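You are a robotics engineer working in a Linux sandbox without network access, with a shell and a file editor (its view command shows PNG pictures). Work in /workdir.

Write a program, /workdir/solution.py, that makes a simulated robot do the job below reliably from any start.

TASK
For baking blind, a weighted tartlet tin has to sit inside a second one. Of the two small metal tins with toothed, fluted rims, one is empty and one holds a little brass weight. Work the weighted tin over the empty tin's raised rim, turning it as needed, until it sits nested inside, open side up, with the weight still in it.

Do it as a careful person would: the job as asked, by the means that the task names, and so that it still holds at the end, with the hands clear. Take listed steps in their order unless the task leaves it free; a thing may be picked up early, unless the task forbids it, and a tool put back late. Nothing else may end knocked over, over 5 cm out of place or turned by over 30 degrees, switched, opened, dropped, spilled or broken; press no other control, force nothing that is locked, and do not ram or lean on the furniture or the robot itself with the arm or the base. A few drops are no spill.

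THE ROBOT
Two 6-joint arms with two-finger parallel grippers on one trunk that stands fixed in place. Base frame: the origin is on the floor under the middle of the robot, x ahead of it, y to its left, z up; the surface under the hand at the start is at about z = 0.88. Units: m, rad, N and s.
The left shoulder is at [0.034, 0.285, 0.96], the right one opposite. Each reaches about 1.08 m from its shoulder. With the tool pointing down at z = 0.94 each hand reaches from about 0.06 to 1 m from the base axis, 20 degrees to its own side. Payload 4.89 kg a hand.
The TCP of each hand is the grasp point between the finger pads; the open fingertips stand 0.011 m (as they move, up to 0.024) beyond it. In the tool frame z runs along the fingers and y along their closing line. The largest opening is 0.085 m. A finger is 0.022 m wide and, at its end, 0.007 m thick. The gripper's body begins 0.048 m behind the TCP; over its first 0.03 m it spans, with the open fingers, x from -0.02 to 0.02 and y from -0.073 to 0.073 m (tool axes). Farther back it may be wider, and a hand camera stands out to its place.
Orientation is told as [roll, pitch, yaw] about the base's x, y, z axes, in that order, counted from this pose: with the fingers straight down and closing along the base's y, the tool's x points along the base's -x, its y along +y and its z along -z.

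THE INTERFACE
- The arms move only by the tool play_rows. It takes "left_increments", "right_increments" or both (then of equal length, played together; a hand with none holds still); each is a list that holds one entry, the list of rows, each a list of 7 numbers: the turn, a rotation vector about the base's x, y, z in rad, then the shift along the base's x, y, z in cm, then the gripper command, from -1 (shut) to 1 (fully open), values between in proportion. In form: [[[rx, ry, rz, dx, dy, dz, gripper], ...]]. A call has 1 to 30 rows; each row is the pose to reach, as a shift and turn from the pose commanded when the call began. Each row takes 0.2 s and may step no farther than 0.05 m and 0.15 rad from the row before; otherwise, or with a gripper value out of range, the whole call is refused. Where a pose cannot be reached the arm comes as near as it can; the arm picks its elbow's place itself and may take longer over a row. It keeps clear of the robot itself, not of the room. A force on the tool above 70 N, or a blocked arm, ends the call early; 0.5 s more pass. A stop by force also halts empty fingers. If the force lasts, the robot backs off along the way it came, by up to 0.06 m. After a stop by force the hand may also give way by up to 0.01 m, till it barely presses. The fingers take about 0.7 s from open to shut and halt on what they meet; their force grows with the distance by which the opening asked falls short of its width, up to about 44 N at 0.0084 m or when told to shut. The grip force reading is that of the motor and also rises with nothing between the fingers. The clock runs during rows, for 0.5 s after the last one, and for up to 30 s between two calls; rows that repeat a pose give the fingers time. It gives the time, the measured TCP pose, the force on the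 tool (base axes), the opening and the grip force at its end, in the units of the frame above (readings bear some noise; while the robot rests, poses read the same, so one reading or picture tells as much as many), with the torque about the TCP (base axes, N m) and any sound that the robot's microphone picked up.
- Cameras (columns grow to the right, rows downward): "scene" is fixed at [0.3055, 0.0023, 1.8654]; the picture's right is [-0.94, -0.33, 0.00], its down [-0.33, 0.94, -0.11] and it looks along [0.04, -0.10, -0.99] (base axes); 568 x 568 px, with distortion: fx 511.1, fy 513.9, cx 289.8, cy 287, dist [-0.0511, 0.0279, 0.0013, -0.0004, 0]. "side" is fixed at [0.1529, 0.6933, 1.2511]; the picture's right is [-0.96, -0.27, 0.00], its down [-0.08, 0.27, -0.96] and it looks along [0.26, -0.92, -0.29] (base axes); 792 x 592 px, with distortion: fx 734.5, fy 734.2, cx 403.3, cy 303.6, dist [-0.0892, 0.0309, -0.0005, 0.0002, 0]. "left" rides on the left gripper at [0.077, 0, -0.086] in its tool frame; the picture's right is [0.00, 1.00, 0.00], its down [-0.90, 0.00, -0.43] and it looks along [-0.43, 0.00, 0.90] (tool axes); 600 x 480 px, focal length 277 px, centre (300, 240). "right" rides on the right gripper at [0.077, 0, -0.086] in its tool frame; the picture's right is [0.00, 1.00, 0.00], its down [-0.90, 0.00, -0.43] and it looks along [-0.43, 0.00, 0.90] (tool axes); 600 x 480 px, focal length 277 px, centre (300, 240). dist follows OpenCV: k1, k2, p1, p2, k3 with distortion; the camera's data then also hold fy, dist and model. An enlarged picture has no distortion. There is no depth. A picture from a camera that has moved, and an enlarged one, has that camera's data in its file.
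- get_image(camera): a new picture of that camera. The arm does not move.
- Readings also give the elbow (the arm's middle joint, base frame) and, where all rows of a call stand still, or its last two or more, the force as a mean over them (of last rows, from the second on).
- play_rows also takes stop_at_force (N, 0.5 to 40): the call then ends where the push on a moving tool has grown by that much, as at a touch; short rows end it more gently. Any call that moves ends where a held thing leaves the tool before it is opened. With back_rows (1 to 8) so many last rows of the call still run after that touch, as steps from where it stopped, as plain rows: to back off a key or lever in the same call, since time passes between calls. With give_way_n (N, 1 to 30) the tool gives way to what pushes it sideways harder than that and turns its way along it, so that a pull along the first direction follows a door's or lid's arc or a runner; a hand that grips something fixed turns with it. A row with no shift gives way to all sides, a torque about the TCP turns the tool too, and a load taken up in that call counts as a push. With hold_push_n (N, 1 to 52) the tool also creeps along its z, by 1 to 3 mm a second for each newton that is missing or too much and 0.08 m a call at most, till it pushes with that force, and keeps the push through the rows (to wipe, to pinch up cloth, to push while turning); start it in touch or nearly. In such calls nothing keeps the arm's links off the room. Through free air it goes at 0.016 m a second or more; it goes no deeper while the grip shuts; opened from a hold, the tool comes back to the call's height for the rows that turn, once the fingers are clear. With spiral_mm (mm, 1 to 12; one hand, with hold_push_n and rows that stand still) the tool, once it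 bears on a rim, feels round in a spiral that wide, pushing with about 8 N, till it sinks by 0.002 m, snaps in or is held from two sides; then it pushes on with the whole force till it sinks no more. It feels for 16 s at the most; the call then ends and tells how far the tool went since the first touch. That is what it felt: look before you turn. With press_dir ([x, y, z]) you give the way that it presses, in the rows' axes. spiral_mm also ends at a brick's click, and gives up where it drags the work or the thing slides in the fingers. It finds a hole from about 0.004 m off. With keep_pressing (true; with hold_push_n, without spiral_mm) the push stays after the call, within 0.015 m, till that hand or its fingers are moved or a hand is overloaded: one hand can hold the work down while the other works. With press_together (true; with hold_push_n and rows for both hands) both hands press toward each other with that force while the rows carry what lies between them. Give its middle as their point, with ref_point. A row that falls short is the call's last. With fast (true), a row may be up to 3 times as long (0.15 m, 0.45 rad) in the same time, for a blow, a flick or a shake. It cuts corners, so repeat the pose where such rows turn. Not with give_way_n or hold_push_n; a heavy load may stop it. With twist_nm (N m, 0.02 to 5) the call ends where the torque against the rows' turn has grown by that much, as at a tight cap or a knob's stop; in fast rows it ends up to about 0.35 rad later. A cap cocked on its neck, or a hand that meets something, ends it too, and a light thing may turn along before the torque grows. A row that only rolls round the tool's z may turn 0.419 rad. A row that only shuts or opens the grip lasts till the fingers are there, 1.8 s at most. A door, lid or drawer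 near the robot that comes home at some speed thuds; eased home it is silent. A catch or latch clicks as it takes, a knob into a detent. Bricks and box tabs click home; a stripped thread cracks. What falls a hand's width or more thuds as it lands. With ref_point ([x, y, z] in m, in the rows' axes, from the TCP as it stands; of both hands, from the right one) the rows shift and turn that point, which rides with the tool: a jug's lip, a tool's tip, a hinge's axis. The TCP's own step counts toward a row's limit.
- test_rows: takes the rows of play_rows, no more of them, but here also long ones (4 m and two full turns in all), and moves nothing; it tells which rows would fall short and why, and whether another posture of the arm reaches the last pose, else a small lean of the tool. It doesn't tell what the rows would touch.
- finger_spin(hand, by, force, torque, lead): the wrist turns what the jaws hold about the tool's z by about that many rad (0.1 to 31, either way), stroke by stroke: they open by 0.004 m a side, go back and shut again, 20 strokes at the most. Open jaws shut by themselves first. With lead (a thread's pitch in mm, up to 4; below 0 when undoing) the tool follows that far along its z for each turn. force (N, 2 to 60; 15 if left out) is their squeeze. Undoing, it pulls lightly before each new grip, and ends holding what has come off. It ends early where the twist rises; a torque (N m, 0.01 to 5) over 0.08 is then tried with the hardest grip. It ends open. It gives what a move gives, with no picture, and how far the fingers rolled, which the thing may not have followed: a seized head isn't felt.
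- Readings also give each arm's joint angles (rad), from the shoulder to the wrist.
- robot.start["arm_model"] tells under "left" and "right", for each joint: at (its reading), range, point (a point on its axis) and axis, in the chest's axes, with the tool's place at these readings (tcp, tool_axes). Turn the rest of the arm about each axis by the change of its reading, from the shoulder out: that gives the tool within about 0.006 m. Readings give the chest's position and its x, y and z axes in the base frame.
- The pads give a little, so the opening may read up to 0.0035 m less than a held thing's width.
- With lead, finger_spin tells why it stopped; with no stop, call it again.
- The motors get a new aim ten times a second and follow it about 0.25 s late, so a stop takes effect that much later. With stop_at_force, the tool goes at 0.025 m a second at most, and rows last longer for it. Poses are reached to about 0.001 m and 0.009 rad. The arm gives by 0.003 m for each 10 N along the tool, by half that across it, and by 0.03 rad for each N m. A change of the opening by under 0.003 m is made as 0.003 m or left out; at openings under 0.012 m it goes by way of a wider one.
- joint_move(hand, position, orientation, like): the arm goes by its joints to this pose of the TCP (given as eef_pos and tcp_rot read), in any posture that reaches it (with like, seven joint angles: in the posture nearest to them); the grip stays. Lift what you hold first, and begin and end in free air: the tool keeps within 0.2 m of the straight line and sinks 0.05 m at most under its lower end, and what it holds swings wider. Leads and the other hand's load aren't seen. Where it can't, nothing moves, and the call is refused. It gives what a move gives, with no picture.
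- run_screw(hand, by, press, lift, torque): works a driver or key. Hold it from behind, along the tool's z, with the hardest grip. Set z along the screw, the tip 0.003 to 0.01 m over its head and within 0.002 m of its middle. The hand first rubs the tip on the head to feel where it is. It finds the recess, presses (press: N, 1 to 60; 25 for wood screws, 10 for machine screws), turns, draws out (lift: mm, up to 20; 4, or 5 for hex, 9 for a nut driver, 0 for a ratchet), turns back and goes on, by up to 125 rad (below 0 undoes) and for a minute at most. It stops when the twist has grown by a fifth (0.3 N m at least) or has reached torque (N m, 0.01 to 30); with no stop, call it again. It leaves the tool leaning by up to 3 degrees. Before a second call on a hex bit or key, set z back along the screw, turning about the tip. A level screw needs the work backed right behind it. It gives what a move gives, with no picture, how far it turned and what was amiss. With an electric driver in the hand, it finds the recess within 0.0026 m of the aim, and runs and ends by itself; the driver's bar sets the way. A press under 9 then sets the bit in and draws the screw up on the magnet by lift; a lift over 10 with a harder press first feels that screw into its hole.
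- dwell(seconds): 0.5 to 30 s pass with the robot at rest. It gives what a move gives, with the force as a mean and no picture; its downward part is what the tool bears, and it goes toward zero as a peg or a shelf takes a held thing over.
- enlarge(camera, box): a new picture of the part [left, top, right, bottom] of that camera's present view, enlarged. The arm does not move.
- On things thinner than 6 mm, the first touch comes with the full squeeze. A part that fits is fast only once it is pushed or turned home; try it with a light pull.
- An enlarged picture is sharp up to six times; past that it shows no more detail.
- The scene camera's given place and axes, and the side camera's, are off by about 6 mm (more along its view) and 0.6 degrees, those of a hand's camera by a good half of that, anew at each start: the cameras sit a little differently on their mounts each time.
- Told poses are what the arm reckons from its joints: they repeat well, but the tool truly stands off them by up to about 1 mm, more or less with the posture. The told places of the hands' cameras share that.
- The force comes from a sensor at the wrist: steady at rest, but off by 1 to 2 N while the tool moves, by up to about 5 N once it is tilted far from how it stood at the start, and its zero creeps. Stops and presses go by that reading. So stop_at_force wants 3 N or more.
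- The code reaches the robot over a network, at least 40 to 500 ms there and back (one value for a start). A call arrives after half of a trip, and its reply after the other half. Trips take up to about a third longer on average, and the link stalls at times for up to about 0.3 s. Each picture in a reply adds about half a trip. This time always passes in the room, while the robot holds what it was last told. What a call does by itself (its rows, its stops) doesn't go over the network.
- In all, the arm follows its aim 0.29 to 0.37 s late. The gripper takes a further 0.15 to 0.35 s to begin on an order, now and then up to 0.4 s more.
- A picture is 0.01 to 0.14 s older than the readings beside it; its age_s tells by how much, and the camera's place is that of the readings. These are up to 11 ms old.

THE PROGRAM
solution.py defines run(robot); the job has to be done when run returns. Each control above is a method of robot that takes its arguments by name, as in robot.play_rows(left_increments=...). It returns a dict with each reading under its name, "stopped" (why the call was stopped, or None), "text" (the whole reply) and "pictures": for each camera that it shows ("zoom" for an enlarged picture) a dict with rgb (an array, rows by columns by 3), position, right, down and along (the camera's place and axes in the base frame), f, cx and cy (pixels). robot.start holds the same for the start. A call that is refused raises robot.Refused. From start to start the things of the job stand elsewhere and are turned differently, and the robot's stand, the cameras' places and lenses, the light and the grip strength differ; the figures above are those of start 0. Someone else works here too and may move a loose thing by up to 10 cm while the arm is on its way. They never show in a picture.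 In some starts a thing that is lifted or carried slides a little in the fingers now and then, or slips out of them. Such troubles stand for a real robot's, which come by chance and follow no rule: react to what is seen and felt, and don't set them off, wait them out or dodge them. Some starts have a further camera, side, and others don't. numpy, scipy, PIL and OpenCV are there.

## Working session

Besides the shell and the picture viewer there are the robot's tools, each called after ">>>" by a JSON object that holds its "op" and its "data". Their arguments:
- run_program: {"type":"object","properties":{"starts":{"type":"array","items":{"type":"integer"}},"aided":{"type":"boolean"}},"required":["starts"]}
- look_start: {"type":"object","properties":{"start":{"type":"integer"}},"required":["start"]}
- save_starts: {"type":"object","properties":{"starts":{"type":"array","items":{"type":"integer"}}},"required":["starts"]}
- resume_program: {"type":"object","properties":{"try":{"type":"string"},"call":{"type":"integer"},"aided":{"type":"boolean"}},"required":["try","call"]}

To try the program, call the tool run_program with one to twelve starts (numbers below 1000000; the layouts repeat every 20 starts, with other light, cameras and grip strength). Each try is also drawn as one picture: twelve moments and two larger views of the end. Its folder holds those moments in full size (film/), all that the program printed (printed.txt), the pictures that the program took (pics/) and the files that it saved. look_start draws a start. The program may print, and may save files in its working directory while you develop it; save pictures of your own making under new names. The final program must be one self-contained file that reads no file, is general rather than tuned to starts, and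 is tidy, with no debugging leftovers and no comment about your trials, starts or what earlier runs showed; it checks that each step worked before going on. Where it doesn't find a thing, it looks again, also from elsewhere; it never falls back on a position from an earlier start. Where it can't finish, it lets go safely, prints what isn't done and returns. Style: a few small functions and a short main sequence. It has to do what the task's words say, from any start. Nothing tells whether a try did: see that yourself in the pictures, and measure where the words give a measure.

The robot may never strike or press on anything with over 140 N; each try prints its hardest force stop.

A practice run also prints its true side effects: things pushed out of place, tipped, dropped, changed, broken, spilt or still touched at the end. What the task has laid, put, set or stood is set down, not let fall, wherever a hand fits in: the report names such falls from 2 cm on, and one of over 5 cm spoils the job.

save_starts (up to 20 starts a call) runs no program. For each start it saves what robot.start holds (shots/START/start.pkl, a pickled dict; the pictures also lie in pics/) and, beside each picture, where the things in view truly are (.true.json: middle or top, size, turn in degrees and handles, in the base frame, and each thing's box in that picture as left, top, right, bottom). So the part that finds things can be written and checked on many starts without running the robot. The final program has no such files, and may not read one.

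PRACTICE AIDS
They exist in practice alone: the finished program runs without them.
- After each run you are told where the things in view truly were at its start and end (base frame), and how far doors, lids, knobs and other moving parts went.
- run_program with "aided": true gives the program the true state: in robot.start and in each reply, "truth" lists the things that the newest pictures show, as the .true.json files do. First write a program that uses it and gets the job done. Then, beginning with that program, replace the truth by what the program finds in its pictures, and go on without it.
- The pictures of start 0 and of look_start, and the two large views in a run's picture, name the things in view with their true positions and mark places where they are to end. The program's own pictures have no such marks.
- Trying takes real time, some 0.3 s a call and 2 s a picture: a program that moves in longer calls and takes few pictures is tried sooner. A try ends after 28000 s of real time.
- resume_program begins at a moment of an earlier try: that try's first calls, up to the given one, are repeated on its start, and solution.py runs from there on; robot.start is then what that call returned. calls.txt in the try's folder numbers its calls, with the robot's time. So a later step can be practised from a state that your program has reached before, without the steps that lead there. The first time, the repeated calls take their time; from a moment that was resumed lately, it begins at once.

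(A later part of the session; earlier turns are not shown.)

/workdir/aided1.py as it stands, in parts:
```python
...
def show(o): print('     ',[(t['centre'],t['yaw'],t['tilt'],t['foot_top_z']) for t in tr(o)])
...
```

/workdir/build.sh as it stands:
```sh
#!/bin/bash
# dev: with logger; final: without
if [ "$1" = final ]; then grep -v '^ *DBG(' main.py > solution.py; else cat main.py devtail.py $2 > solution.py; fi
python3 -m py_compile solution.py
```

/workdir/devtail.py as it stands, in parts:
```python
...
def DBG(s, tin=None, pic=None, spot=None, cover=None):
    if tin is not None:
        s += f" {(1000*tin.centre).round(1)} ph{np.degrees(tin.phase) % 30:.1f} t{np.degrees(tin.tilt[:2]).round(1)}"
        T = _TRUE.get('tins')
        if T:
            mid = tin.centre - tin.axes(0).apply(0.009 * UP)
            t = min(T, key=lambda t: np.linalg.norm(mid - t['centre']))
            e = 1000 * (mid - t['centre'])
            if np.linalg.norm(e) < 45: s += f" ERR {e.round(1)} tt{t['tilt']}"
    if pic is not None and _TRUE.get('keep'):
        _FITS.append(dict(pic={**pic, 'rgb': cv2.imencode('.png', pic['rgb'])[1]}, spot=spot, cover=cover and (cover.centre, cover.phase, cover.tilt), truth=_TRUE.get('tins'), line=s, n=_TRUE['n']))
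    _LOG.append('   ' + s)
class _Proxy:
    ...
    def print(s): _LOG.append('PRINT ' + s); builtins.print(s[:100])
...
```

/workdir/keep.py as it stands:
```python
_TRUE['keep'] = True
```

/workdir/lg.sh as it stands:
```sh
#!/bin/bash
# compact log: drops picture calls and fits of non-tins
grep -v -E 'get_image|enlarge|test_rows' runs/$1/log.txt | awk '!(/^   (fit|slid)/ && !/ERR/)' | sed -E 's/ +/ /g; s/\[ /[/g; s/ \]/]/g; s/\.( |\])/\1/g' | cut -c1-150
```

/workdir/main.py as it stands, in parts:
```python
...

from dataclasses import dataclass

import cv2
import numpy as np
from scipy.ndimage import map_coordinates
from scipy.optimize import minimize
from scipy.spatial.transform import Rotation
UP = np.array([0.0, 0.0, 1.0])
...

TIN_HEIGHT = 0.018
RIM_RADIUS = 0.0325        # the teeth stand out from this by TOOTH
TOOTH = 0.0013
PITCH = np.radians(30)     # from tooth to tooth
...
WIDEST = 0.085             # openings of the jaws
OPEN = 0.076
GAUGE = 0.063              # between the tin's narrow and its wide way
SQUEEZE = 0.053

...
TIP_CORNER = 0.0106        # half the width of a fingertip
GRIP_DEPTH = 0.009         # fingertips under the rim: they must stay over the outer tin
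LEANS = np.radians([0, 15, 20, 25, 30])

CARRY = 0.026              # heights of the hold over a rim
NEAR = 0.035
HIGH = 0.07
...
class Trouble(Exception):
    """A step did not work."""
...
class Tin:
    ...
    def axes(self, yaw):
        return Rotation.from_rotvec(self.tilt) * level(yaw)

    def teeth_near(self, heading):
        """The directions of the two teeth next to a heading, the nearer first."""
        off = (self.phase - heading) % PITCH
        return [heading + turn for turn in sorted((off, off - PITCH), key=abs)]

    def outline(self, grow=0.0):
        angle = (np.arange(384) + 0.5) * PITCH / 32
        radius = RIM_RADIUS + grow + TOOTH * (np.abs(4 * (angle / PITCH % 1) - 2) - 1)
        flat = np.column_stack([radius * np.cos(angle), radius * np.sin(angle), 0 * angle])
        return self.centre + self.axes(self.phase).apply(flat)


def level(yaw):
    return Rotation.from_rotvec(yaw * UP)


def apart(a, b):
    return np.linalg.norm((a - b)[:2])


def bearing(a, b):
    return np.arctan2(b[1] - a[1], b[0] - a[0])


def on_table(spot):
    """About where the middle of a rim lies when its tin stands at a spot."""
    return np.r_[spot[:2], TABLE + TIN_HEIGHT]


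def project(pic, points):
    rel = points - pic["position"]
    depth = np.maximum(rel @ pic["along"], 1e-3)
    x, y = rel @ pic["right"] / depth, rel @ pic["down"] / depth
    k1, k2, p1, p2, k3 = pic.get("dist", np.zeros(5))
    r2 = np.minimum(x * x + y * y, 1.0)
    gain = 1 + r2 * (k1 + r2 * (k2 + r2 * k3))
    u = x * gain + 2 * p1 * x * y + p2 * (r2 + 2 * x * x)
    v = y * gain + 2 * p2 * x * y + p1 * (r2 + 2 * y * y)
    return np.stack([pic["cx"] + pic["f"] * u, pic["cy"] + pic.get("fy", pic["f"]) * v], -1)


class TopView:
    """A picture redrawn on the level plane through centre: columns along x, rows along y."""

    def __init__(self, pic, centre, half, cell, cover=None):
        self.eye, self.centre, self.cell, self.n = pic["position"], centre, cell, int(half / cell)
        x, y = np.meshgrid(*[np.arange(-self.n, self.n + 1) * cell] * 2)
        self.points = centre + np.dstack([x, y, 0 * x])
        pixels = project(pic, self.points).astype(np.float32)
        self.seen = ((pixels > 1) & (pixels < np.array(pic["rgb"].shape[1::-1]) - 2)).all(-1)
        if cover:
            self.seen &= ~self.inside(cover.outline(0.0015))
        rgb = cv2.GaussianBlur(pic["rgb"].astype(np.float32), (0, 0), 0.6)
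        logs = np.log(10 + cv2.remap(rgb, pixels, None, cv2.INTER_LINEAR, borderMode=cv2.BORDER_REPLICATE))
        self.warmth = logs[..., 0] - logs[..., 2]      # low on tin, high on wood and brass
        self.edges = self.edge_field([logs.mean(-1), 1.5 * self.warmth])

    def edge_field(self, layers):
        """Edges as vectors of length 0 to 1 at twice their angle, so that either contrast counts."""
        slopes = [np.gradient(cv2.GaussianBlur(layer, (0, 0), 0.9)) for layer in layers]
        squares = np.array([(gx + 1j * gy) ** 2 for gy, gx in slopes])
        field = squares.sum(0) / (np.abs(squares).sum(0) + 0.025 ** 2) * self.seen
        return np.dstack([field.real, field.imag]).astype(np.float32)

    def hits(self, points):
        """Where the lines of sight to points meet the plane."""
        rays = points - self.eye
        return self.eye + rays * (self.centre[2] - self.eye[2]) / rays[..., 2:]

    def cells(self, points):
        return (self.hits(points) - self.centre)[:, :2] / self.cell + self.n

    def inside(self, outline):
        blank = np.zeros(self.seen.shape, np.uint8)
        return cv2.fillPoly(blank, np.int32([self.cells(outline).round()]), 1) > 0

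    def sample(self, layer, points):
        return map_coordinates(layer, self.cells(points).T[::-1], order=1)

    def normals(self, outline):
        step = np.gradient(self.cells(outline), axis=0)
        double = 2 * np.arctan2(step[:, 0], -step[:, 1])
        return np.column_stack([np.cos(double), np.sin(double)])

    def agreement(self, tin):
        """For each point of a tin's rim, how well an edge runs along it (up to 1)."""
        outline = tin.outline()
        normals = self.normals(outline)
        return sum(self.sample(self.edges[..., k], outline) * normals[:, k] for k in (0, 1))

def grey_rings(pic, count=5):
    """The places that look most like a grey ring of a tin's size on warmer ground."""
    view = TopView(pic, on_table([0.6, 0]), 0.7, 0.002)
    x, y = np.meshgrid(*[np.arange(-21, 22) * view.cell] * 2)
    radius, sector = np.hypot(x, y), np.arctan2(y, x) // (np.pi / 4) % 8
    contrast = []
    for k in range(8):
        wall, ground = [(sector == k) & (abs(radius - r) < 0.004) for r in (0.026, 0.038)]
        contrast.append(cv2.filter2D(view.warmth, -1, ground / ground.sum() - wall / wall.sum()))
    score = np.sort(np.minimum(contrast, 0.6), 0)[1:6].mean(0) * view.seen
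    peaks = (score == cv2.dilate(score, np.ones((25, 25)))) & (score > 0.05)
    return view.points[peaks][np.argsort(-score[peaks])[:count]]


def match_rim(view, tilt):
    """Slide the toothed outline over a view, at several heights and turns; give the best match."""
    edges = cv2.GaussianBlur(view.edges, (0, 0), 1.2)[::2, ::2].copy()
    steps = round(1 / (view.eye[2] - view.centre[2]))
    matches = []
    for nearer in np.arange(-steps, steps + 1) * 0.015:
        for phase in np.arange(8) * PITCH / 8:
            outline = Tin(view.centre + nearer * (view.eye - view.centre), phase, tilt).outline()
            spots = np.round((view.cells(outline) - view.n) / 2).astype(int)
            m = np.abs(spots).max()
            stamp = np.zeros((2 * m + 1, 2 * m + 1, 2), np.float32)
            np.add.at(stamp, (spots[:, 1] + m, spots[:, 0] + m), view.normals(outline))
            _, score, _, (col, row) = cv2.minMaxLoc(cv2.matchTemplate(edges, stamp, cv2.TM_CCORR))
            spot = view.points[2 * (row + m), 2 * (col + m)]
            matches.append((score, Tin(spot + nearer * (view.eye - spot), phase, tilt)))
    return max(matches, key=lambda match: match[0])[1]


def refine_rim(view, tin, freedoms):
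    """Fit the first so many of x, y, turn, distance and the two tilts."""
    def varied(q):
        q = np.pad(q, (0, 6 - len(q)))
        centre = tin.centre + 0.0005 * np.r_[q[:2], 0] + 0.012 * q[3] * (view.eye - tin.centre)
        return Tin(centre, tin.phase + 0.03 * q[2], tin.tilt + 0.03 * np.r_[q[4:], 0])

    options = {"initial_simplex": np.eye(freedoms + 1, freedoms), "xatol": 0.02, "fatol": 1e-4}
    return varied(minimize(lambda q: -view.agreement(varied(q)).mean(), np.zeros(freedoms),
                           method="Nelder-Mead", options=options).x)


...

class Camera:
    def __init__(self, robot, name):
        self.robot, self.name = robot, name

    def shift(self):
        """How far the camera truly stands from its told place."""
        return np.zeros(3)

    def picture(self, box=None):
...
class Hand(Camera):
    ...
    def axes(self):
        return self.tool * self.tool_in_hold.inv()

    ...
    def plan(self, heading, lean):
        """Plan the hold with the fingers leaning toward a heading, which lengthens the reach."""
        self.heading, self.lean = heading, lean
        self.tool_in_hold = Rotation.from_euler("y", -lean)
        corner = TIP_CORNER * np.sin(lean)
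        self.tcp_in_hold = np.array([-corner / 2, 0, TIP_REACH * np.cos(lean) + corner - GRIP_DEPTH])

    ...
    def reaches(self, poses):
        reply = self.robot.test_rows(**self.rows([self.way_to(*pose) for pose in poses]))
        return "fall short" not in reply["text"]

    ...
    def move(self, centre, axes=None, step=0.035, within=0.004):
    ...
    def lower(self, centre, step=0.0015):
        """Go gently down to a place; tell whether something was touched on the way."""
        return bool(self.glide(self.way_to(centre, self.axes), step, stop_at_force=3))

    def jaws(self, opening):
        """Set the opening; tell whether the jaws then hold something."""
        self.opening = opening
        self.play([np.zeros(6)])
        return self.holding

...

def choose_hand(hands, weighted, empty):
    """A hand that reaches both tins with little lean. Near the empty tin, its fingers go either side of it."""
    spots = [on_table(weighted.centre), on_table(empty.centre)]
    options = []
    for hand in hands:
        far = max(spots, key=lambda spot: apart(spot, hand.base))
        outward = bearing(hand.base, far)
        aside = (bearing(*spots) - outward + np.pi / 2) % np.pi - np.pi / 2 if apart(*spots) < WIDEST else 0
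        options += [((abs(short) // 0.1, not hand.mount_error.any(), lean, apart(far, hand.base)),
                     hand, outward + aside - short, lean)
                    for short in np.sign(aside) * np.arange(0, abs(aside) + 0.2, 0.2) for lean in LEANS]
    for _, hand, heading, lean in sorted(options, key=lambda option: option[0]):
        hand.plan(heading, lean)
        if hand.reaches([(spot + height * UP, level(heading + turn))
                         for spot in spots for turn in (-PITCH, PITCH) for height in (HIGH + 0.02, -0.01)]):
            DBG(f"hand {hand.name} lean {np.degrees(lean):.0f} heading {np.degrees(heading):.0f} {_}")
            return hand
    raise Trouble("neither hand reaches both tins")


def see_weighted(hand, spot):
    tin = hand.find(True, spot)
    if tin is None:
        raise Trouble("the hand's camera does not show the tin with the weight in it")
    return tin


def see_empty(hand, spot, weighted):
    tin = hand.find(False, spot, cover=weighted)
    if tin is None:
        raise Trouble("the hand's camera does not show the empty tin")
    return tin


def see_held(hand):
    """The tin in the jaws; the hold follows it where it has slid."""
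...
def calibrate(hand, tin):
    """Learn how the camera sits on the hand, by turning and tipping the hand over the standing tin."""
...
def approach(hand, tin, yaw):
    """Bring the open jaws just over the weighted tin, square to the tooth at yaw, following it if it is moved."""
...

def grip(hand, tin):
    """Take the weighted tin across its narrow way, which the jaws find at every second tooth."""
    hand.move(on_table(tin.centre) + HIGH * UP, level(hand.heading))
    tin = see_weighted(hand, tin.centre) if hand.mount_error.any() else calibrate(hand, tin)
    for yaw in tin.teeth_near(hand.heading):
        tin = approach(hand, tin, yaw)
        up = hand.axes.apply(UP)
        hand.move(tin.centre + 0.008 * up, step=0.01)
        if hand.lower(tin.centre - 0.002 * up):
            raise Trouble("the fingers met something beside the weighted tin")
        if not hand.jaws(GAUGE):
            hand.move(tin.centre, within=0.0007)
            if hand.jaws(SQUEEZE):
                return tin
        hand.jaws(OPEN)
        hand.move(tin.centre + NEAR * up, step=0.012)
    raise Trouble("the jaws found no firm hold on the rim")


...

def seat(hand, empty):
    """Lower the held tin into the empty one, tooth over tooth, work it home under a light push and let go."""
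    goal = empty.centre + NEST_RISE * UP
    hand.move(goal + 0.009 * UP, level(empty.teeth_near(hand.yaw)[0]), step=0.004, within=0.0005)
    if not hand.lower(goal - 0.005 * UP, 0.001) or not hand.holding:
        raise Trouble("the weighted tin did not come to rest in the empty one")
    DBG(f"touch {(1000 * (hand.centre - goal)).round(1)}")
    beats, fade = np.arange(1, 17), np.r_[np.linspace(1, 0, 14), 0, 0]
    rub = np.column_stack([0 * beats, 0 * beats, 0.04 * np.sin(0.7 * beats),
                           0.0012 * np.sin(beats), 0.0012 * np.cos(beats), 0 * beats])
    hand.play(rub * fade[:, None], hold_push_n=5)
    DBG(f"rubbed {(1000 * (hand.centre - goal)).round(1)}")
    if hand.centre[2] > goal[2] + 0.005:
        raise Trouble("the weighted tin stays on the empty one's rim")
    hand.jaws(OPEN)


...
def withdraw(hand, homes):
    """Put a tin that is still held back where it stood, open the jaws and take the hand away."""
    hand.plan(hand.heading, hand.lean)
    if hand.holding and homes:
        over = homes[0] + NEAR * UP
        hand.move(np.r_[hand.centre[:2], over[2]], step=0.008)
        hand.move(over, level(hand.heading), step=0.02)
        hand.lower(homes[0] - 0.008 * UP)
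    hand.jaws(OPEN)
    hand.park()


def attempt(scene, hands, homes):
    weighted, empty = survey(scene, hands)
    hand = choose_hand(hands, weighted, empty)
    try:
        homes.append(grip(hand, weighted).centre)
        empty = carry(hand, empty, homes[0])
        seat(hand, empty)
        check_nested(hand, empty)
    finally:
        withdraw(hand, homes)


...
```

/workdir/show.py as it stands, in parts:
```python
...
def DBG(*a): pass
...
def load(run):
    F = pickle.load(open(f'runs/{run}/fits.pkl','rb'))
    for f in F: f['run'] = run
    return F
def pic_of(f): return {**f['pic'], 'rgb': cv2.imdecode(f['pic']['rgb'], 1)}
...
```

```bash
cd /workdir && python3 - <<'EOF'
s=open('main.py').read()
def rep(a,b):
    global s
    assert s.count(a)==1,(s.count(a),a)
    s=s.replace(a,b)
rep('''TIN_HEIGHT = 0.018
RIM_RADIUS = 0.0325        # the teeth stand out from this by TOOTH
''','''TIN_HEIGHT = 0.016
RIM_RADIUS = 0.0323        # of the rim's inner edge; the teeth stand out from this by TOOTH
RIM_WIDTH = 0.0006
''')
rep("GRIP_DEPTH = 0.009 ","GRIP_DEPTH = 0.007 ")
rep('''CARRY = 0.026              # heights of the hold over a rim
''','''SKIM = 0.005               # heights of the hold over a standing tin's rim
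CROSS = 0.022
''')
rep('''        self.edges = self.edge_field([logs.mean(-1), 1.5 * self.warmth])

    def edge_field(self, layers):
        """Edges as vectors of length 0 to 1 at twice their angle, so that either contrast counts."""
        slopes = [np.gradient(cv2.GaussianBlur(layer, (0, 0), 0.9)) for layer in layers]
        squares = np.array([(gx + 1j * gy) ** 2 for gy, gx in slopes])
        field = squares.sum(0) / (np.abs(squares).sum(0) + 0.025 ** 2) * self.seen
        return np.dstack([field.real, field.imag]).astype(np.float32)
''','''        self.edges = edge_field(logs.mean(-1), 1.5 * self.warmth) * self.seen[..., None]
''')
rep('''class TopView:''','''def edge_field(brightness, warmth):
    """Two vectors of length 0 to 1: edges of any contrast at twice their angle, and the way to warmer."""
    gradients = [np.gradient(cv2.GaussianBlur(layer, (0, 0), 0.9)) for layer in (brightness, warmth)]
    slopes = np.array([gx + 1j * gy for gy, gx in gradients])
    edge = (slopes ** 2).sum(0) / ((abs(slopes) ** 2).sum(0) + 0.025 ** 2)
    warmer = slopes[1] / np.hypot(abs(slopes[1]), 0.025)
    return np.dstack([edge.real, edge.imag, warmer.real, warmer.imag]).astype(np.float32)


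class TopView:''')
rep('''        step = np.gradient(self.cells(outline), axis=0)
        double = 2 * np.arctan2(step[:, 0], -step[:, 1])
        return np.column_stack([np.cos(double), np.sin(double)])

    def agreement(self, tin):
        """For each point of a tin's rim, how well an edge runs along it (up to 1)."""
        outline = tin.outline()
        normals''','''        """What the edge field would be along an outline."""
        step = np.gradient(self.cells(outline), axis=0)
        outward = np.arctan2(-step[:, 0], step[:, 1])
        return np.column_stack([np.cos(2 * outward), np.sin(2 * outward), np.cos(outward), np.sin(outward)])

    def agreement(self, outline):
        """For each point of an outline, how well an edge runs along it (up to 1)."""
        normals''')
a=s.index('def refine_rim'); b=s.index('class Camera')
s=s[:a]+'''def refine_rim(view, tin, freedoms, edges):
    """Fit the first so many of x, y, turn, distance and the two tilts; give the score and the tin."""
    def varied(q):
        q = np.pad(q, (0, 6 - len(q)))
        centre = tin.centre + 0.0005 * np.r_[q[:2], 0] + 0.012 * q[3] * (view.eye - tin.centre)
        return Tin(centre, tin.phase + 0.03 * q[2], tin.tilt + 0.03 * np.r_[q[4:], 0])

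    def misfit(q):
        return -np.mean([view.agreement(varied(q).outline(grow)) for grow in edges])

    options = {"initial_simplex": np.eye(freedoms + 1, freedoms), "xatol": 0.02, "fatol": 1e-4}
    best = minimize(misfit, np.zeros(freedoms), method="Nelder-Mead", options=options)
    return -best.fun, varied(best.x)


def polish_rim(pic, tin, cover):
    """Fit both edges of the rim at a fine scale, which tells its size and so its distance."""
    view = TopView(pic, tin.centre, 0.05, 0.00015, cover)
    starts = [replace(tin, centre=tin.centre + nearer * (view.eye - tin.centre)) for nearer in (-0.012, 0, 0.012)]
    return best_of(refine_rim(view, start, 4 if cover else 6, (0, RIM_WIDTH)) for start in starts)


def fit_tin(pic, spot, cover):
    """The tin at a spot of a close picture, or None. It may stand partly under another tin, cover."""
    view = TopView(pic, spot, 0.062, 0.0003, cover)
    tin = refine_rim(view, match_rim(view, np.zeros(3)), 4 if cover else 6, [0])[1]
    shown = view.sample(view.seen.astype(float), tin.outline()) > 0.5
    bowl = view.warmth[view.inside(tin.outline(-0.002)) & view.seen]
    if shown.mean() < (0.2 if cover else 0.7) or not bowl.size:
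        return None
    greyer = view.sample(view.warmth, tin.outline(0.0015)) - view.sample(view.warmth, tin.outline(-0.001))
    DBG(f"fit sh{shown.mean():.2f} s{view.agreement(tin.outline())[shown].mean():.2f} g{np.median(greyer[shown]):.2f} b{np.mean(bowl > np.median(bowl) + 0.45):.3f} cov{bool(cover):d}", tin, pic, spot, cover)
    if view.agreement(tin.outline())[shown].mean() < 0.6 or np.median(greyer[shown]) < 0.1:
        return None
    tin = polish_rim(pic, tin, cover)
    DBG("fine", tin)
    if cover:
        tin.centre = view.hits(tin.centre)
        DBG("slid", tin)
    tin.weighted = not cover and np.mean(bowl > np.median(bowl) + 0.45) > 0.015
    return tin


'''+s[b:]
rep("    return max(matches, key=lambda match: match[0])[1]","    return best_of(matches)")
rep("def project(pic",'''def best_of(scored):
    return max(scored, key=lambda pair: pair[0])[1]


def project(pic''')
rep("from dataclasses import dataclass","from dataclasses import dataclass, replace")
open('main.py','w').write(s)
EOF
cat > t_all.py <<'EOF'
import show, time
from show import *
from multiprocessing import Pool
L=[]
show.DBG=lambda s,*a: L.append(s)
def job(f):
    L.clear(); t0=time.time()
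    pic=pic_of(f); t=fit_tin(pic,f['spot']-(0.002*UP if f['run']<'014' and f['spot'][2]>0.8975 else 0),f['cover'] and Tin(*f['cover']))
    s=f"{f['run']} {f['n']} {L[0] if L else ''} {time.time()-t0:.1f}s"
    if t is None: return s+' NONE'
    mid=t.centre-t.axes(0).apply(0.0068*UP)
    T=min(f['truth'],key=lambda T:np.linalg.norm(mid-T['centre']))
    return s+f" {(1000*(mid-T['centre'])).round(1)} z{T['centre'][2]} t{np.degrees(np.linalg.norm(t.tilt)):.1f}/{T['tilt']}"
if __name__=='__main__':
    J=[f for run in sys.argv[2:] for f in load(run) if eval(sys.argv[1])]
    print('\n'.join(Pool(2).map(job,J)))
EOF
python3 t_all.py "'ERR' in f['line'] and f['n']>25 and f['pic']['position'][2]<1.5" 013_start25 013_start26;  python3 t_all.py "'ERR' in f['line'] and f['cover'] and 60<f['n']<160 or 415<f['n']<424" 013_start21
```

```text
multiprocessing.pool.RemoteTraceback: 
"""
Traceback (most recent call last):
  File "/workdir/t_all.py", line 8, in job
    pic=pic_of(f); t=fit_tin(pic,f['spot']-(0.002*UP if f['run']<'014' and f['spot'][2]>0.8975 else 0),f['cover'] and Tin(*f['cover']))
                     ~~~~~~~^^^^^^^^^^^^^^^^^^^^^^^^^^^^^^^^^^^^^^^^^^^^^^^^^^^^^^^^^^^^^^^^^^^^^^^^^^^^^^^^^^^^^^^^^^^^^^^^^^^^^^^^^^^
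  File "<string>", line 209, in fit_tin
  File "<string>", line 177, in match_rim
ValueError: array is not broadcastable to correct shape
"""

The above exception was the direct cause of the following exception:

Traceback (most recent call last):
  File "/workdir/t_all.py", line 16, in <module>
    print('\n'.join(Pool(2).map(job,J)))
                    ~~~~~~~~~~~^^^^^^^
ValueError: array is not broadcastable to correct shape
multiprocessing.pool.RemoteTraceback: 
"""
Traceback (most recent call last):
  File "/workdir/t_all.py", line 8, in job
    pic=pic_of(f); t=fit_tin(pic,f['spot']-(0.002*UP if f['run']<'014' and f['spot'][2]>0.8975 else 0),f['cover'] and Tin(*f['cover']))
                     ~~~~~~~^^^^^^^^^^^^^^^^^^^^^^^^^^^^^^^^^^^^^^^^^^^^^^^^^^^^^^^^^^^^^^^^^^^^^^^^^^^^^^^^^^^^^^^^^^^^^^^^^^^^^^^^^^^
  File "<string>", line 209, in fit_tin
  File "<string>", line 177, in match_rim
ValueError: array is not broadcastable to correct shape
"""

The above exception was the direct cause of the following exception:

Traceback (most recent call last):
  File "/workdir/t_all.py", line 16, in <module>
    print('\n'.join(Pool(2).map(job,J)))
                    ~~~~~~~~~~~^^^^^^^
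ValueError: array is not broadcastable to correct shape
```

```bash
cd /workdir && sed -i 's/2 \* m + 1, 2), np.float32/2 * m + 1, 4), np.float32/' main.py && (python3 t_all.py "'ERR' in f['line'] and f['n']>25 and f['pic']['position'][2]<1.5" 013_start25;  python3 t_all.py "'ERR' in f['line'] and f['cover'] and 60<f['n']<160 or 415<f['n']<424" 013_start21) 2>&1 | cut -c10-130 | tail -40; ./lg.sh 013_start21 | awk '/^40[4-9] /{p=1} p' | head -16 | cut -c1-130
```

```text
25 26 fit sh1.00 s0.97 g0.53 b0.059 cov0 2.0s [ 0.9  0.4 -1.2] z0.889 t0.7/0
25 34 fit sh1.00 s0.81 g0.37 b0.060 cov0 2.5s [ 1.3  0.4 -1.8] z0.915 t0.6/0
25 51 fit sh1.00 s0.96 g0.51 b0.041 cov0 1.7s [ 0.2 -0.1 -0.2] z0.889 t0.6/0
25 54 fit sh1.00 s0.97 g0.57 b0.057 cov0 2.0s [ 0.4 -0.1 -0.2] z0.889 t0.8/0
25 62 fit sh1.00 s0.80 g0.35 b0.063 cov0 2.3s [ 1.1  0.4 -2.1] z0.915 t0.3/0
25 65 fit sh1.00 s0.78 g0.41 b0.058 cov0 1.9s [ 1.4  0.3 -1.4] z0.917 t0.4/0
25 67 fit sh1.00 s0.97 g0.50 b0.000 cov1 1.5s [0.1 1.3 0.2] z0.889 t0.0/0
25 70 fit sh1.00 s0.76 g0.18 b0.062 cov0 2.3s [ 0.6  1.2 -1.4] z0.917 t1.1/1
25 72 fit sh0.45 s0.97 g0.56 b0.000 cov1 1.5s [ 0.6 -0.1  0.2] z0.889 t0.0/0
25 79 fit sh1.00 s0.86 g0.60 b0.043 cov0 2.0s [-0.3 -1.  -1.4] z0.9 t4.3/0
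25 81 fit sh0.35 s0.91 g0.52 b0.000 cov1 1.5s [0.4 0.5 0.2] z0.889 t0.0/0
21 67 fit sh0.40 s0.98 g0.78 b0.002 cov1 2.5s [-1.1 -1.2 -0.5] z0.889 t0.0/0
21 68 fit sh0.40 s0.98 g0.80 b0.002 cov1 2.4s [-1.7 -1.6  0.2] z0.889 t0.0/0
21 81 fit sh0.46 s0.96 g0.75 b0.000 cov1 0.8s [-4.7  2.4  0.2] z0.889 t0.0/0
21 82 fit sh0.46 s0.95 g0.75 b0.000 cov1 0.7s [-4.7  2.4  0.2] z0.889 t0.0/0
21 91 fit sh0.43 s0.97 g0.75 b0.000 cov1 0.9s [-1.9 -1.1  0.2] z0.889 t0.0/0
21 92 fit sh0.45 s0.97 g0.54 b0.000 cov1 0.9s [-1.9 -1.1  0.2] z0.889 t0.0/0
21 126 fit sh0.53 s0.97 g0.63 b0.032 cov1 1.2s [-2.9 -1.8  0.2] z0.889 t0.0/0
21 129 fit sh0.53 s0.97 g0.66 b0.031 cov1 1.0s [-2.9 -1.9  0.2] z0.889 t0.0/0
21 137 fit sh0.47 s0.71 g0.63 b0.000 cov1 0.9s [3.4 3.4 0.2] z0.889 t0.0/0
21 138 fit sh0.46 s0.74 g0.63 b0.000 cov1 0.9s [3.6 3.6 0.2] z0.889 t0.0/0
21 157 fit sh0.45 s0.96 g0.76 b0.000 cov1 0.8s [-4.7  2.4  0.2] z0.889 t0.0/0
21 158 fit sh0.46 s0.96 g0.75 b0.000 cov1 0.7s [-4.7  2.4  0.2] z0.889 t0.0/0
21 416 fit sh1.00 s0.34 g0.06 b0.048 cov0 1.5s NONE
405 r t622.1 [0.9032, 0.0065, 0.9361] r[-0 -25 29] Fz-0.5 g0.0573/18.2 
 TRUE (906,8,916 y148 t0) (965,-56,889 y-122 t0) (907,17,920 y140 t0)
 fit sh1.00 s0.76 g0.50 b0.105 cov0 [907.2 7.9 921.1] ph28.1 t[0.2 -0.1] ERR [1.2 -0 -3.9] tt0
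 fit sh1.00 s0.95 g0.62 b0.000 cov1 [962.6 -56 895.9] ph28.6 t[0 0] ERR [-2.4 0 -2.1] tt0
 slid [963.7 -56 895.3] ph28.6 t[0 0] ERR [-1.3 -0 -2.7] tt0
410 r t629.4 [0.9595, -0.0576, 0.9355] r[-0 -25 30] Fz-0.2 g0.0568/18.2 
 TRUE (962,-56,915 y149 t3) (965,-56,889 y-122 t0) (963,-48,919 y140 t3)
 TRUE (962,-56,915 y149 t3) (965,-56,889 y-122 t0) (963,-47,919 y140 t3)
 fit sh1.00 s0.56 g0.10 b0.087 cov0 [958.3 -61.2 924.7] ph25.9 t[-0.3 0.4] ERR [-3.8 -5.2 0.7] tt3
 fit sh1.00 s0.52 g0.43 b0.080 cov0 [964 -56.9 895.1] ph28.7 t[0 0.3] ERR [-1 -0.9 -2.9] tt0
417 r t640.7 [0.9598, -0.0571, 0.9444] r[-0 -25 30] Fz-0.4 g0.0568/17.8 
 TRUE (962,-56,923 y149 t3) (965,-56,889 y-122 t0) (963,-47,928 y140 t3)
418 r t643.1 [0.8813, 0.0327, 0.9437] r[-0 -25 23] Fz-0.2 g0.0568/18.3 
 TRUE (884,34,923 y142 t3) (965,-56,889 y-122 t0) (886,42,927 y134 t3)
419 r t649.0 [0.8814, 0.0327, 0.9111] r[-0 -25 22] Fz1.3 g0.0568/18.3 stop row 24 (right hand): the force on the tool change
 TRUE (884,34,890 y142 t3) (965,-56,889 y-122 t0) (886,42,895 y133 t3)
```

```bash
cd /workdir && python3 - <<'EOF'
s=open('main.py').read()
def rep(a,b):
    global s
    assert s.count(a)==1,(s.count(a),a)
    s=s.replace(a,b)
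def block(a,b,new):
    global s
    s=s[:s.index(a)]+new+s[s.index(b):]
block('    def outline(self','def level','''    def outline(self, grow=0.0):
        return self.centre + self.axes(self.phase).apply(rim((np.arange(192) + 0.5) / 16, grow))


def rim(teeth, grow=0.0):
    """Points of a level rim about the origin, so many teeth on from the x axis."""
    radius = RIM_RADIUS + grow + TOOTH * (np.abs(4 * (teeth % 1) - 2) - 1)
    return np.column_stack([radius * np.cos(teeth * PITCH), radius * np.sin(teeth * PITCH), 0 * teeth])


''')
block('def edge_field','class TopView','''def slope(layer):
    along_y, along_x = np.gradient(cv2.GaussianBlur(layer, (0, 0), 0.9))
    return along_x + 1j * along_y


''')
rep('''        self.edges = edge_field(logs.mean(-1), 1.5 * self.warmth) * self.seen[..., None]
''','''        squares = np.array([slope(logs.mean(-1)), slope(1.5 * self.warmth)]) ** 2
        self.edges = -self.seen.astype(float) * squares.sum(0) / (abs(squares).sum(0) + 0.025 ** 2)
''')
rep('''    """A picture redrawn on the level plane through centre: columns along x, rows along y."""
''','''    """A picture redrawn on the level plane through centre: columns along x, rows along y.

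    Its edges are complex numbers of length 0 to 1 at twice their direction, so that either contrast counts.
    """
''')
block('    def normals','def grey_rings','''    def agreement(self, outline):
        """For each point of an outline, how well an edge runs along it (up to 1)."""
        direction = np.angle(np.gradient(self.cells(outline) @ [1, 1j]))
        return np.real(self.sample(self.edges, outline) * np.exp(-2j * direction))


''')
block('def match_rim','def refine_rim','''def stroke_maps(view, count, shrink):
    """For each of count directions, a smaller map of where an edge runs that way for half a tooth."""
    maps = []
    for direction in np.arange(count) * np.pi / count:
        end = np.round(10 * np.array([np.cos(direction), np.sin(direction)])).astype(int)
        stroke = cv2.line(np.zeros((21, 21)), (10 - end).tolist(), (10 + end).tolist(), 1)
        along = cv2.filter2D(np.real(view.edges * np.exp(-2j * direction)), -1, stroke / stroke.sum())
        maps.append(cv2.blur(cv2.dilate(np.maximum(along, 0), np.ones((3, 3))), (3, 3))[::shrink, ::shrink])
    return np.float32(maps)


def match_rims(view, tilts, shrink=4, span=22):
    """Slide the toothed outline over a view at many heights, turns and tilts; give the best few matches."""
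    height = view.eye[2] - view.centre[2]
    steps = round(0.7 / height)
    nearers = np.arange(-steps, steps + 1) * 0.025
    poses = np.array([(*tilt, phase, nearer) for tilt in tilts for phase in np.arange(6) * PITCH / 6 for nearer in nearers])
    axes = Rotation.from_rotvec(poses[:, :3]) * level(poses[:, 3:4])
    corners = rim(np.arange(25) / 2) @ axes.inv().as_matrix() + poses[:, 4:, None] * (view.eye - view.centre)
    corners = view.cells(view.centre + corners) / shrink
    directions = np.round(np.angle(np.diff(corners, axis=1) @ [1, 1j]) * 24 / np.pi).astype(int) % 24
    middles = np.round((corners[:, 1:] + corners[:, :-1]) / 2).astype(int).clip(0, 2 * view.n // shrink)
    strokes = np.pad(stroke_maps(view, 24, shrink), [(0, 0), (span, span), (span, span)])
    windows = sliding_window_view(strokes, (2 * span + 1,) * 2, axis=(1, 2))
    peaks = [cv2.minMaxLoc(windows[d, m[:, 1], m[:, 0]].sum(0)) for d, m in zip(directions, middles)]
    scores, shifts = np.array([peak[1] for peak in peaks]), np.array([peak[3] for peak in peaks]) - span
    middles += shifts[:, None]
    for _ in range(4):
        best = scores.argmax()
        scores[abs(middles - middles[best]).max((1, 2)) <= 2] = -1
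        spot = view.centre + np.r_[shifts[best], 0] * shrink * view.cell
        yield Tin(spot + poses[best, 4] * (view.eye - spot), poses[best, 3], poses[best, :3])


def tilts_to_try(view):
    """Tilts in steps that the outline can tell apart: the flatter the view, the finer."""
    slant = apart(view.eye, view.centre) / (view.eye[2] - view.centre[2])
    step = 0.07 / max(slant, 1.1)
    return [(a * step, b * step, 0) for a in range(-9, 10) for b in range(-9, 10) if np.hypot(a, b) <= 9]


''')
rep('''    tin = refine_rim(view, match_rim(view, np.zeros(3)), 4 if cover else 6, [0])[1]
''','''    matches = match_rims(view, [(0, 0, 0)] if cover else tilts_to_try(view))
    tin = best_of(refine_rim(view, match, 4 if cover else 6, [0]) for match in matches)
''')
rep("(self.hits(points) - self.centre)[:, :2]","(self.hits(points) - self.centre)[..., :2]")
rep("import numpy as np\n","import numpy as np\nfrom numpy.lib.stride_tricks import sliding_window_view\n")
open('main.py','w').write(s)
EOF
(python3 t_all.py "'ERR' in f['line'] and f['n']>40" 013_start25;  python3 t_all.py "'ERR' in f['line'] and f['cover'] and f['n'] in (67,81,91,126,137) or 410<f['n']<424" 013_start21) 2>&1 | cut -c10-130 | tail -32
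```

```text
25 43 fit sh1.00 s0.97 g0.43 b0.000 cov0 1.8s [-9.3  7.2  2.3] z0.889 t0.2/0
25 44 fit sh1.00 s0.96 g0.42 b0.039 cov0 1.1s [-11.    6.5   5.1] z0.889 t0.4/0
25 46 fit sh0.54 s0.92 g-0.23 b0.000 cov1 0.6s NONE
25 47 fit sh1.00 s0.97 g0.44 b0.000 cov1 0.7s [-8.5  6.7  0.2] z0.889 t0.0/0
25 51 fit sh1.00 s0.96 g0.54 b0.041 cov0 1.6s [ 0.3 -0.1 -0.4] z0.889 t0.5/0
25 54 fit sh1.00 s0.97 g0.60 b0.058 cov0 1.9s [ 0.4 -0.1 -0.3] z0.889 t0.8/0
25 62 fit sh1.00 s0.81 g0.35 b0.063 cov0 2.5s [ 1.   0.2 -1.9] z0.915 t0.6/0
25 65 fit sh1.00 s0.79 g0.37 b0.059 cov0 2.3s [ 1.4  0.5 -1.7] z0.917 t0.2/0
25 67 fit sh1.00 s0.97 g0.51 b0.000 cov1 0.7s [0.1 1.3 0.2] z0.889 t0.0/0
25 70 fit sh1.00 s0.78 g0.17 b0.062 cov0 2.3s [ 0.6  1.2 -1.3] z0.917 t1.1/1
25 72 fit sh0.45 s0.98 g0.58 b0.000 cov1 0.8s [ 0.6 -0.   0.2] z0.889 t0.0/0
25 79 fit sh1.00 s0.95 g0.24 b0.045 cov0 1.5s [ 0.3  0.1 -1.6] z0.9 t0.7/0
25 81 fit sh0.35 s0.95 g0.55 b0.000 cov1 0.8s [0.3 0.3 0.2] z0.889 t0.0/0
21 67 fit sh0.60 s0.81 g-0.14 b0.002 cov1 0.6s NONE
21 81 fit sh0.55 s0.79 g-0.19 b0.000 cov1 0.4s NONE
21 91 fit sh0.57 s0.84 g-0.15 b0.000 cov1 0.5s NONE
21 126 fit sh0.70 s0.74 g-0.15 b0.014 cov1 0.4s NONE
21 137 fit sh0.57 s0.75 g-0.18 b0.000 cov1 0.4s NONE
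21 412 fit sh1.00 s0.75 g0.47 b0.087 cov0 2.8s [ 0.9 -0.2 -1.5] z0.915 t3.3/3
21 413 fit sh1.00 s0.54 g-0.11 b0.239 cov0 2.0s NONE
21 414 fit sh0.99 s0.41 g0.11 b0.420 cov0 1.9s NONE
21 415 fit sh0.96 s0.27 g-0.01 b0.467 cov0 1.7s NONE
21 416 fit sh1.00 s0.38 g0.05 b0.004 cov0 2.1s NONE
```

```bash
cd /workdir && cat > ed.py <<'EOF'
s=open('/workdir/main.py').read()
def rep(a,b):
    global s
    assert s.count(a)==1,(s.count(a),a)
    s=s.replace(a,b)
def block(a,b,new):
    global s
    i=s.index(a); s=s[:i]+new+s[s.index(b,i+1):]
def save(): open('/workdir/main.py','w').write(s)
EOF
python3 - <<'EOF'
from ed import *
rep('''        squares = np.array([slope(logs.mean(-1)), slope(1.5 * self.warmth)]) ** 2
''','''        self.warming = slope(1.5 * self.warmth)
        squares = np.array([slope(logs.mean(-1)), self.warming]) ** 2
''')
block('def stroke_maps','def match_rims','''def stroke_maps(view, count, shrink):
    """For each of count directions, a smaller map of where an edge runs that way for half a tooth.

    An edge that is warmer on its inner side belongs to a shadow and does not count.
    """
    maps = []
    for way in np.exp(2j * np.pi * np.arange(count) / count):
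        end = np.round([10 * way.real, 10 * way.imag]).astype(int)
        stroke = cv2.line(np.zeros((21, 21)), (10 - end).tolist(), (10 + end).tolist(), 1)
        shadow = np.clip(np.imag(view.warming / way) / 0.02, 0, 1)
        along = cv2.filter2D(np.real(view.edges / way ** 2) * (1 - shadow), -1, stroke / stroke.sum())
        maps.append(cv2.blur(cv2.dilate(np.maximum(along, 0), np.ones((3, 3))), (3, 3))[::shrink, ::shrink])
    return np.float32(maps)


''')
rep("astype(int) % 24","astype(int) % 48")
rep("stroke_maps(view, 24, shrink)","stroke_maps(view, 48, shrink)")
rep("SQUEEZE = 0.053","SQUEEZE = 0.051")
block('def grip(','def seat(','''def look_closely(hand, weighted, empty):
    """Both tins as the hand's camera shows them from just above."""
    hand.move(on_table(weighted.centre) + HIGH * UP, level(hand.heading))
    weighted = see_weighted(hand, on_table(weighted.centre) + 0.005 * UP)
    if not hand.mount_error.any():
        weighted = calibrate(hand, weighted)
    hand.move(empty.centre + HIGH * UP, level(hand.heading))
    empty = see_empty(hand, empty.centre, weighted)
    hand.move(weighted.centre + HIGH * UP)
    return weighted, empty


def grip(hand, tin):
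    """Take the weighted tin across its narrow way, which the jaws find at every second tooth."""
    for yaw in tin.teeth_near(hand.heading):
        tin = approach(hand, tin, yaw)
        up = hand.axes.apply(UP)
        hand.move(tin.centre + 0.009 * up, step=0.01)
        if hand.lower(tin.centre - 0.002 * up):
            raise Trouble("the fingers met something beside the weighted tin")
        if not hand.jaws(GAUGE):
            hand.move(tin.centre)
            if hand.jaws(SQUEEZE):
                return tin
        hand.jaws(OPEN)
        hand.move(tin.centre + NEAR * up, step=0.012)
    raise Trouble("the jaws found no firm hold on the rim")


def carry(hand, empty, home):
    """Skim the held tin over the worktop to the empty one, and lift it just over the rim."""
    hand.move(hand.centre + SKIM * UP, step=0.003)
    if apart(hand.centre, empty.centre) > WIDEST:
        beside = empty.centre + level(bearing(empty.centre, hand.centre)).apply([WIDEST, 0, 0])
        hand.move(np.r_[beside[:2], hand.centre[2]], level(empty.teeth_near(hand.heading)[0]), step=0.02)
    hand.move(np.r_[hand.centre[:2], home[2] + CROSS], step=0.006)
    see_held(hand)


def align(hand, empty, home):
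    """Move the held tin until it is seen right over the empty one, tooth over tooth."""
    yaw = hand.heading
    for _ in range(4):
        yaw, spot = empty.teeth_near(yaw)[0], np.r_[empty.centre[:2], home[2]]
        hand.move(spot + CROSS * UP, level(yaw), step=0.015)
        empty = see_empty(hand, spot, see_held(hand))
        if apart(hand.centre, empty.centre) < 0.005:
            return empty
    raise Trouble("the empty tin does not stay in one place")


''')
rep("hand.move(goal + 0.009 * UP, level(empty.teeth_near(hand.yaw)[0]), step=0.004, within=0.0005)","hand.move(goal + 0.008 * UP, level(empty.teeth_near(hand.yaw)[0]), step=0.003, within=0.0007)")
rep('''        homes.append(grip(hand, weighted).centre)
        empty = carry(hand, empty, homes[0])
''','''        weighted, empty = look_closely(hand, weighted, empty)
        homes.append(grip(hand, weighted).centre)
        carry(hand, empty, homes[0])
        empty = align(hand, empty, homes[0])
''')
block('def choose_hand','def see_weighted','''def stances(hand, spots):
    """The headings and leans that a hand might work with, each after its rank."""
    far = max(spots, key=lambda spot: apart(spot, hand.base))
    for lean in LEANS:
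        easy = bearing(hand.base, far) if lean else 0.0
        turn = (bearing(*spots) - easy + np.pi / 2) % np.pi - np.pi / 2 if apart(*spots) < WIDEST else 0.0
        for short in range(1 + int(abs(turn) / 0.2)):
            rank = short, not hand.mount_error.any(), lean, apart(far, hand.base)
            yield rank, hand, easy + turn - np.sign(turn) * 0.2 * short, lean


def choose_hand(hands, weighted, empty):
    """A hand that reaches both tins with little lean, headed so that no finger comes between close tins."""
    spots = on_table(weighted.centre), on_table(empty.centre)
    options = [stance for hand in hands for stance in stances(hand, spots)]
    for _, hand, heading, lean in sorted(options, key=lambda stance: stance[0]):
        hand.plan(heading, lean)
        if hand.reaches([(spot + height * UP, level(heading + turn))
                         for spot in spots for turn in (-PITCH, PITCH) for height in (HIGH + 0.01, -0.01)]):
            DBG(f"hand {hand.name} lean {np.degrees(lean):.0f} heading {np.degrees(heading):.0f} short {_[0]}")
            return hand
    raise Trouble("neither hand reaches both tins")


''')
rep("over = homes[0] + NEAR * UP","over = homes[0] + (CROSS + SKIM) * UP")
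save()
EOF
sed -i 's/apply(0.009 \* UP)/apply(0.0068 * UP)/' devtail.py
sed -i 's/(fit|slid)/(fit|fine|slid)/' lg.sh
(python3 t_all.py "'ERR' in f['line'] and f['cover'] and f['n'] in (67,81,91,126,137) or 412==f['n']" 013_start21; python3 t_all.py "f['n']>68" 013_start25) 2>&1 | cut -c10-130 | tail -32; ./build.sh dev keep.py
```

```text
21 67 fit sh0.40 s0.98 g0.78 b0.002 cov1 1.3s [-1.1 -1.1 -0.5] z0.889 t0.0/0
21 81 fit sh0.47 s0.94 g0.72 b0.000 cov1 1.4s [-4.7  2.4  0.2] z0.889 t0.0/0
21 91 fit sh0.45 s0.97 g0.50 b0.000 cov1 1.2s [-2.  -1.2  0.2] z0.889 t0.0/0
21 126 fit sh0.53 s0.97 g0.61 b0.033 cov1 1.1s [-2.8 -1.8  0.2] z0.889 t0.0/0
21 137 fit sh0.43 s0.80 g0.88 b0.000 cov1 1.3s [3.5 3.3 0.2] z0.889 t0.0/0
21 412 fit sh1.00 s0.75 g0.47 b0.087 cov0 3.3s [ 0.9 -0.2 -1.5] z0.915 t3.3/3
25 70 fit sh1.00 s0.78 g0.16 b0.064 cov0 2.4s [ 0.6  1.2 -1.3] z0.917 t1.1/1
25 72 fit sh0.45 s0.98 g0.57 b0.000 cov1 1.2s [ 0.6 -0.   0.2] z0.889 t0.0/0
25 79 fit sh1.00 s0.95 g0.25 b0.045 cov0 2.2s [ 0.3  0.1 -1.6] z0.9 t0.6/0
25 81 fit sh0.35 s0.95 g0.55 b0.000 cov1 1.1s [0.3 0.3 0.2] z0.889 t0.0/0
```

>>> {"op": "run_program", "data": {"starts": [21,25,41,57], "aided": true}}

```text
start 21: the program ran to its end; ended at 135 s after 71 calls; force stops 0; side effects: none; picture: runs/014_start21/film.png
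truly, at the start (base frame, m): fluted tartlet tin middle [0.884, 0.035, 0.889], turned 165.0 degrees; fluted tartlet tin middle [0.947, -0.033, 0.889], turned -149.0 degrees; sponge middle [0.739, 0.414, 0.895]
truly, at the end (base frame, m): fluted tartlet tin middle [0.948, -0.033, 0.9], turned 151.0 degrees; fluted tartlet tin middle [0.948, -0.033, 0.889], turned -149.0 degrees; churn crank middle [0.762, 0.58, 0.99], turned to -0.1 degrees (shut 0.0, open 360.0); sponge middle [0.739, 0.414, 0.895]; coffee mill drawer middle [0.528, 0.74, 0.92], slid to 0.0 (shut 0.0, open 0.078); coffee mill middle [0.546, 0.758, 0.985], turned -45.0 degrees; butter churn middle [0.757, 0.587, 0.98], turned -45.0 degrees
truly, parts that move: churn crank turns from 0 (shut) to 360 (open) degrees: -0.1 at the start, -0.1 to -0.1 on the way, -0.1 at the end; coffee mill drawer slides from 0 (shut) to 78 (open) mm: 0 at the start, 0 to 0 on the way, 0 at the end
Done: the weighted tin sits nested in the empty one.

start 25: the program ran to its end; ended at 113 s after 61 calls; force stops 0; side effects: none; picture: runs/014_start25/film.png
truly, at the start (base frame, m): fluted tartlet tin middle [0.4, 0.1, 0.889], turned 120.0 degrees; fluted tartlet tin middle [0.397, -0.142, 0.889], turned -175.0 degrees; lettuce leaf middle [0.638, 0.289, 0.912], turned 145.0 degrees; apple middle [0.633, 0.094, 0.909], turned 91.0 degrees; lettuce leaf middle [0.658, 0.299, 0.905], turned 120.0 degrees; salad bowl middle [0.66, 0.3, 0.91], turned 90.0 degrees; pudding basin middle [0.63, -0.19, 0.908], turned 90.0 degrees; twenty gram weight middle [0.4, 0.1, 0.893], turned 90.0 degrees; lettuce leaf middle [0.66, 0.3, 0.893], turned 90.0 degrees; onion middle [0.636,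 -0.034, 0.91], turned 90.0 degrees; dial middle [0.62, -0.45, 0.928], turned to 0.0 degrees (shut 0.0, open 355.0); sponge middle [0.565, 0.47, 0.895]; kitchen timer middle [0.62, -0.45, 0.897], turned -90.0 degrees; five hundred gram weight middle [0.8, -0.22, 0.906], turned -90.0 degrees; two hundred gram weight middle [0.8, -0.158, 0.899], turned -90.0 degrees; rice jug middle [0.758, -0.43, 0.925], turned -180.0 degrees
truly, at the end (base frame, m): fluted tartlet tin middle [0.397, -0.142, 0.9], turned 125.0 degrees; fluted tartlet tin middle [0.397, -0.142, 0.889], turned -175.0 degrees; dial middle [0.62, -0.45, 0.928], turned to 0.0 degrees (shut 0.0, open 355.0); sponge middle [0.565, 0.47, 0.895]; kitchen timer middle [0.62, -0.45, 0.897], turned -90.0 degrees; churn crank middle [0.699, 0.571, 0.99], turned to -0.1 degrees (shut 0.0, open 360.0); lettuce leaf middle [0.638, 0.289, 0.912], turned 145.0 degrees; lettuce leaf middle [0.658, 0.299, 0.905], turned 120.0 degrees; salad bowl middle [0.66, 0.3, 0.91], turned 90.0 degrees; lettuce leaf middle [0.66, 0.3, 0.893], turned 90.0 degrees; butter churn middle [0.701, 0.58, 0.98], turned -90.0 degrees; twenty gram weight middle [0.397, -0.142, 0.904], turned 95.0 degrees; pudding basin middle [0.63, -0.19, 0.908], turned 90.0 degrees; nutcracker lever middle [0.67, -0.75, 1.122], turned to -95.0 degrees (shut -95.0, open 3.0); rice jug middle [0.758, -0.43, 0.925], turned -180.0 degrees
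truly, parts that move: dial turns from 0 (shut) to 355 (open) degrees: 0 at the start, 0 to 0 on the way, 0 at the end; churn crank turns from 0 (shut) to 360 (open) degrees: -0.1 at the start, -0.1 to -0.1 on the way, -0.1 at the end; nutcracker lever turns from -95 (shut) to 3 (open) degrees: -95 at the start, -95 to -95 on the way, -95 at the end
Done: the weighted tin sits nested in the empty one.

start 41: the program ran to its end; ended at 122 s after 75 calls; force stops 0; side effects: none; picture: runs/014_start41/film.png
truly, at the start (base frame, m): fluted tartlet tin middle [0.884, 0.035, 0.889], turned 165.0 degrees; fluted tartlet tin middle [0.947, -0.033, 0.889], turned -149.0 degrees; sponge middle [0.739, 0.414, 0.895]
truly, at the end (base frame, m): fluted tartlet tin middle [0.948, -0.033, 0.9], turned 151.0 degrees; fluted tartlet tin middle [0.948, -0.033, 0.889], turned -148.0 degrees; coffee mill crank middle [0.587, 0.714, 1.113], turned to -0.0 degrees (shut 0.0, open 360.0); churn crank middle [0.762, 0.58, 0.99], turned to -0.1 degrees (shut 0.0, open 360.0); sponge middle [0.739, 0.414, 0.895]; coffee mill drawer middle [0.528, 0.74, 0.92], slid to 0.0 (shut 0.0, open 0.078); coffee mill middle [0.546, 0.758, 0.985], turned -45.0 degrees; butter churn middle [0.757, 0.587, 0.98], turned -45.0 degrees
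truly, parts that move: coffee mill crank turns from 0 (shut) to 360 (open) degrees: -0 at the start, -0 to -0 on the way, -0 at the end; churn crank turns from 0 (shut) to 360 (open) degrees: -0.1 at the start, -0.1 to -0.1 on the way, -0.1 at the end; coffee mill drawer slides from 0 (shut) to 78 (open) mm: 0 at the start, 0 to 0 on the way, 0 at the end
Done: the weighted tin sits nested in the empty one.

start 57: the program ran to its end; ended at 220 s after 136 calls; force stops 0; side effects: none; picture: runs/014_start57/film.png
truly, at the start (base frame, m): fluted tartlet tin middle [0.813, 0.106, 0.889], turned 165.0 degrees; fluted tartlet tin middle [0.943, -0.124, 0.889], turned -33.0 degrees; twenty gram weight middle [0.813, 0.106, 0.893], turned 135.0 degrees; sponge middle [0.668, 0.484, 0.895]; lettuce leaf middle [0.848, 0.408, 0.912], turned -170.0 degrees; lettuce leaf middle [0.854, 0.429, 0.905], turned 165.0 degrees; salad bowl middle [0.856, 0.431, 0.91], turned 135.0 degrees; lettuce leaf middle [0.856, 0.431, 0.893], turned 135.0 degrees
truly, at the end (base frame, m): fluted tartlet tin middle [0.944, -0.125, 0.9], turned 176.0 degrees; fluted tartlet tin middle [0.944, -0.125, 0.889], turned -34.0 degrees; sponge middle [0.668, 0.484, 0.895]; churn crank middle [0.692, 0.651, 0.99], turned to -0.1 degrees (shut 0.0, open 360.0); butter churn middle [0.686, 0.658, 0.98], turned -45.0 degrees
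truly, parts that move: churn crank turns from 0 (shut) to 360 (open) degrees: -0.1 at the start, -0.1 to -0.1 on the way, -0.1 at the end; dial turns from 0 (shut) to 355 (open) degrees: 0 at the start, 0 to 0 on the way, 0 at the end
Trouble: the weighted tin does not sit squarely in the empty one
Done: the weighted tin sits nested in the empty one.
```

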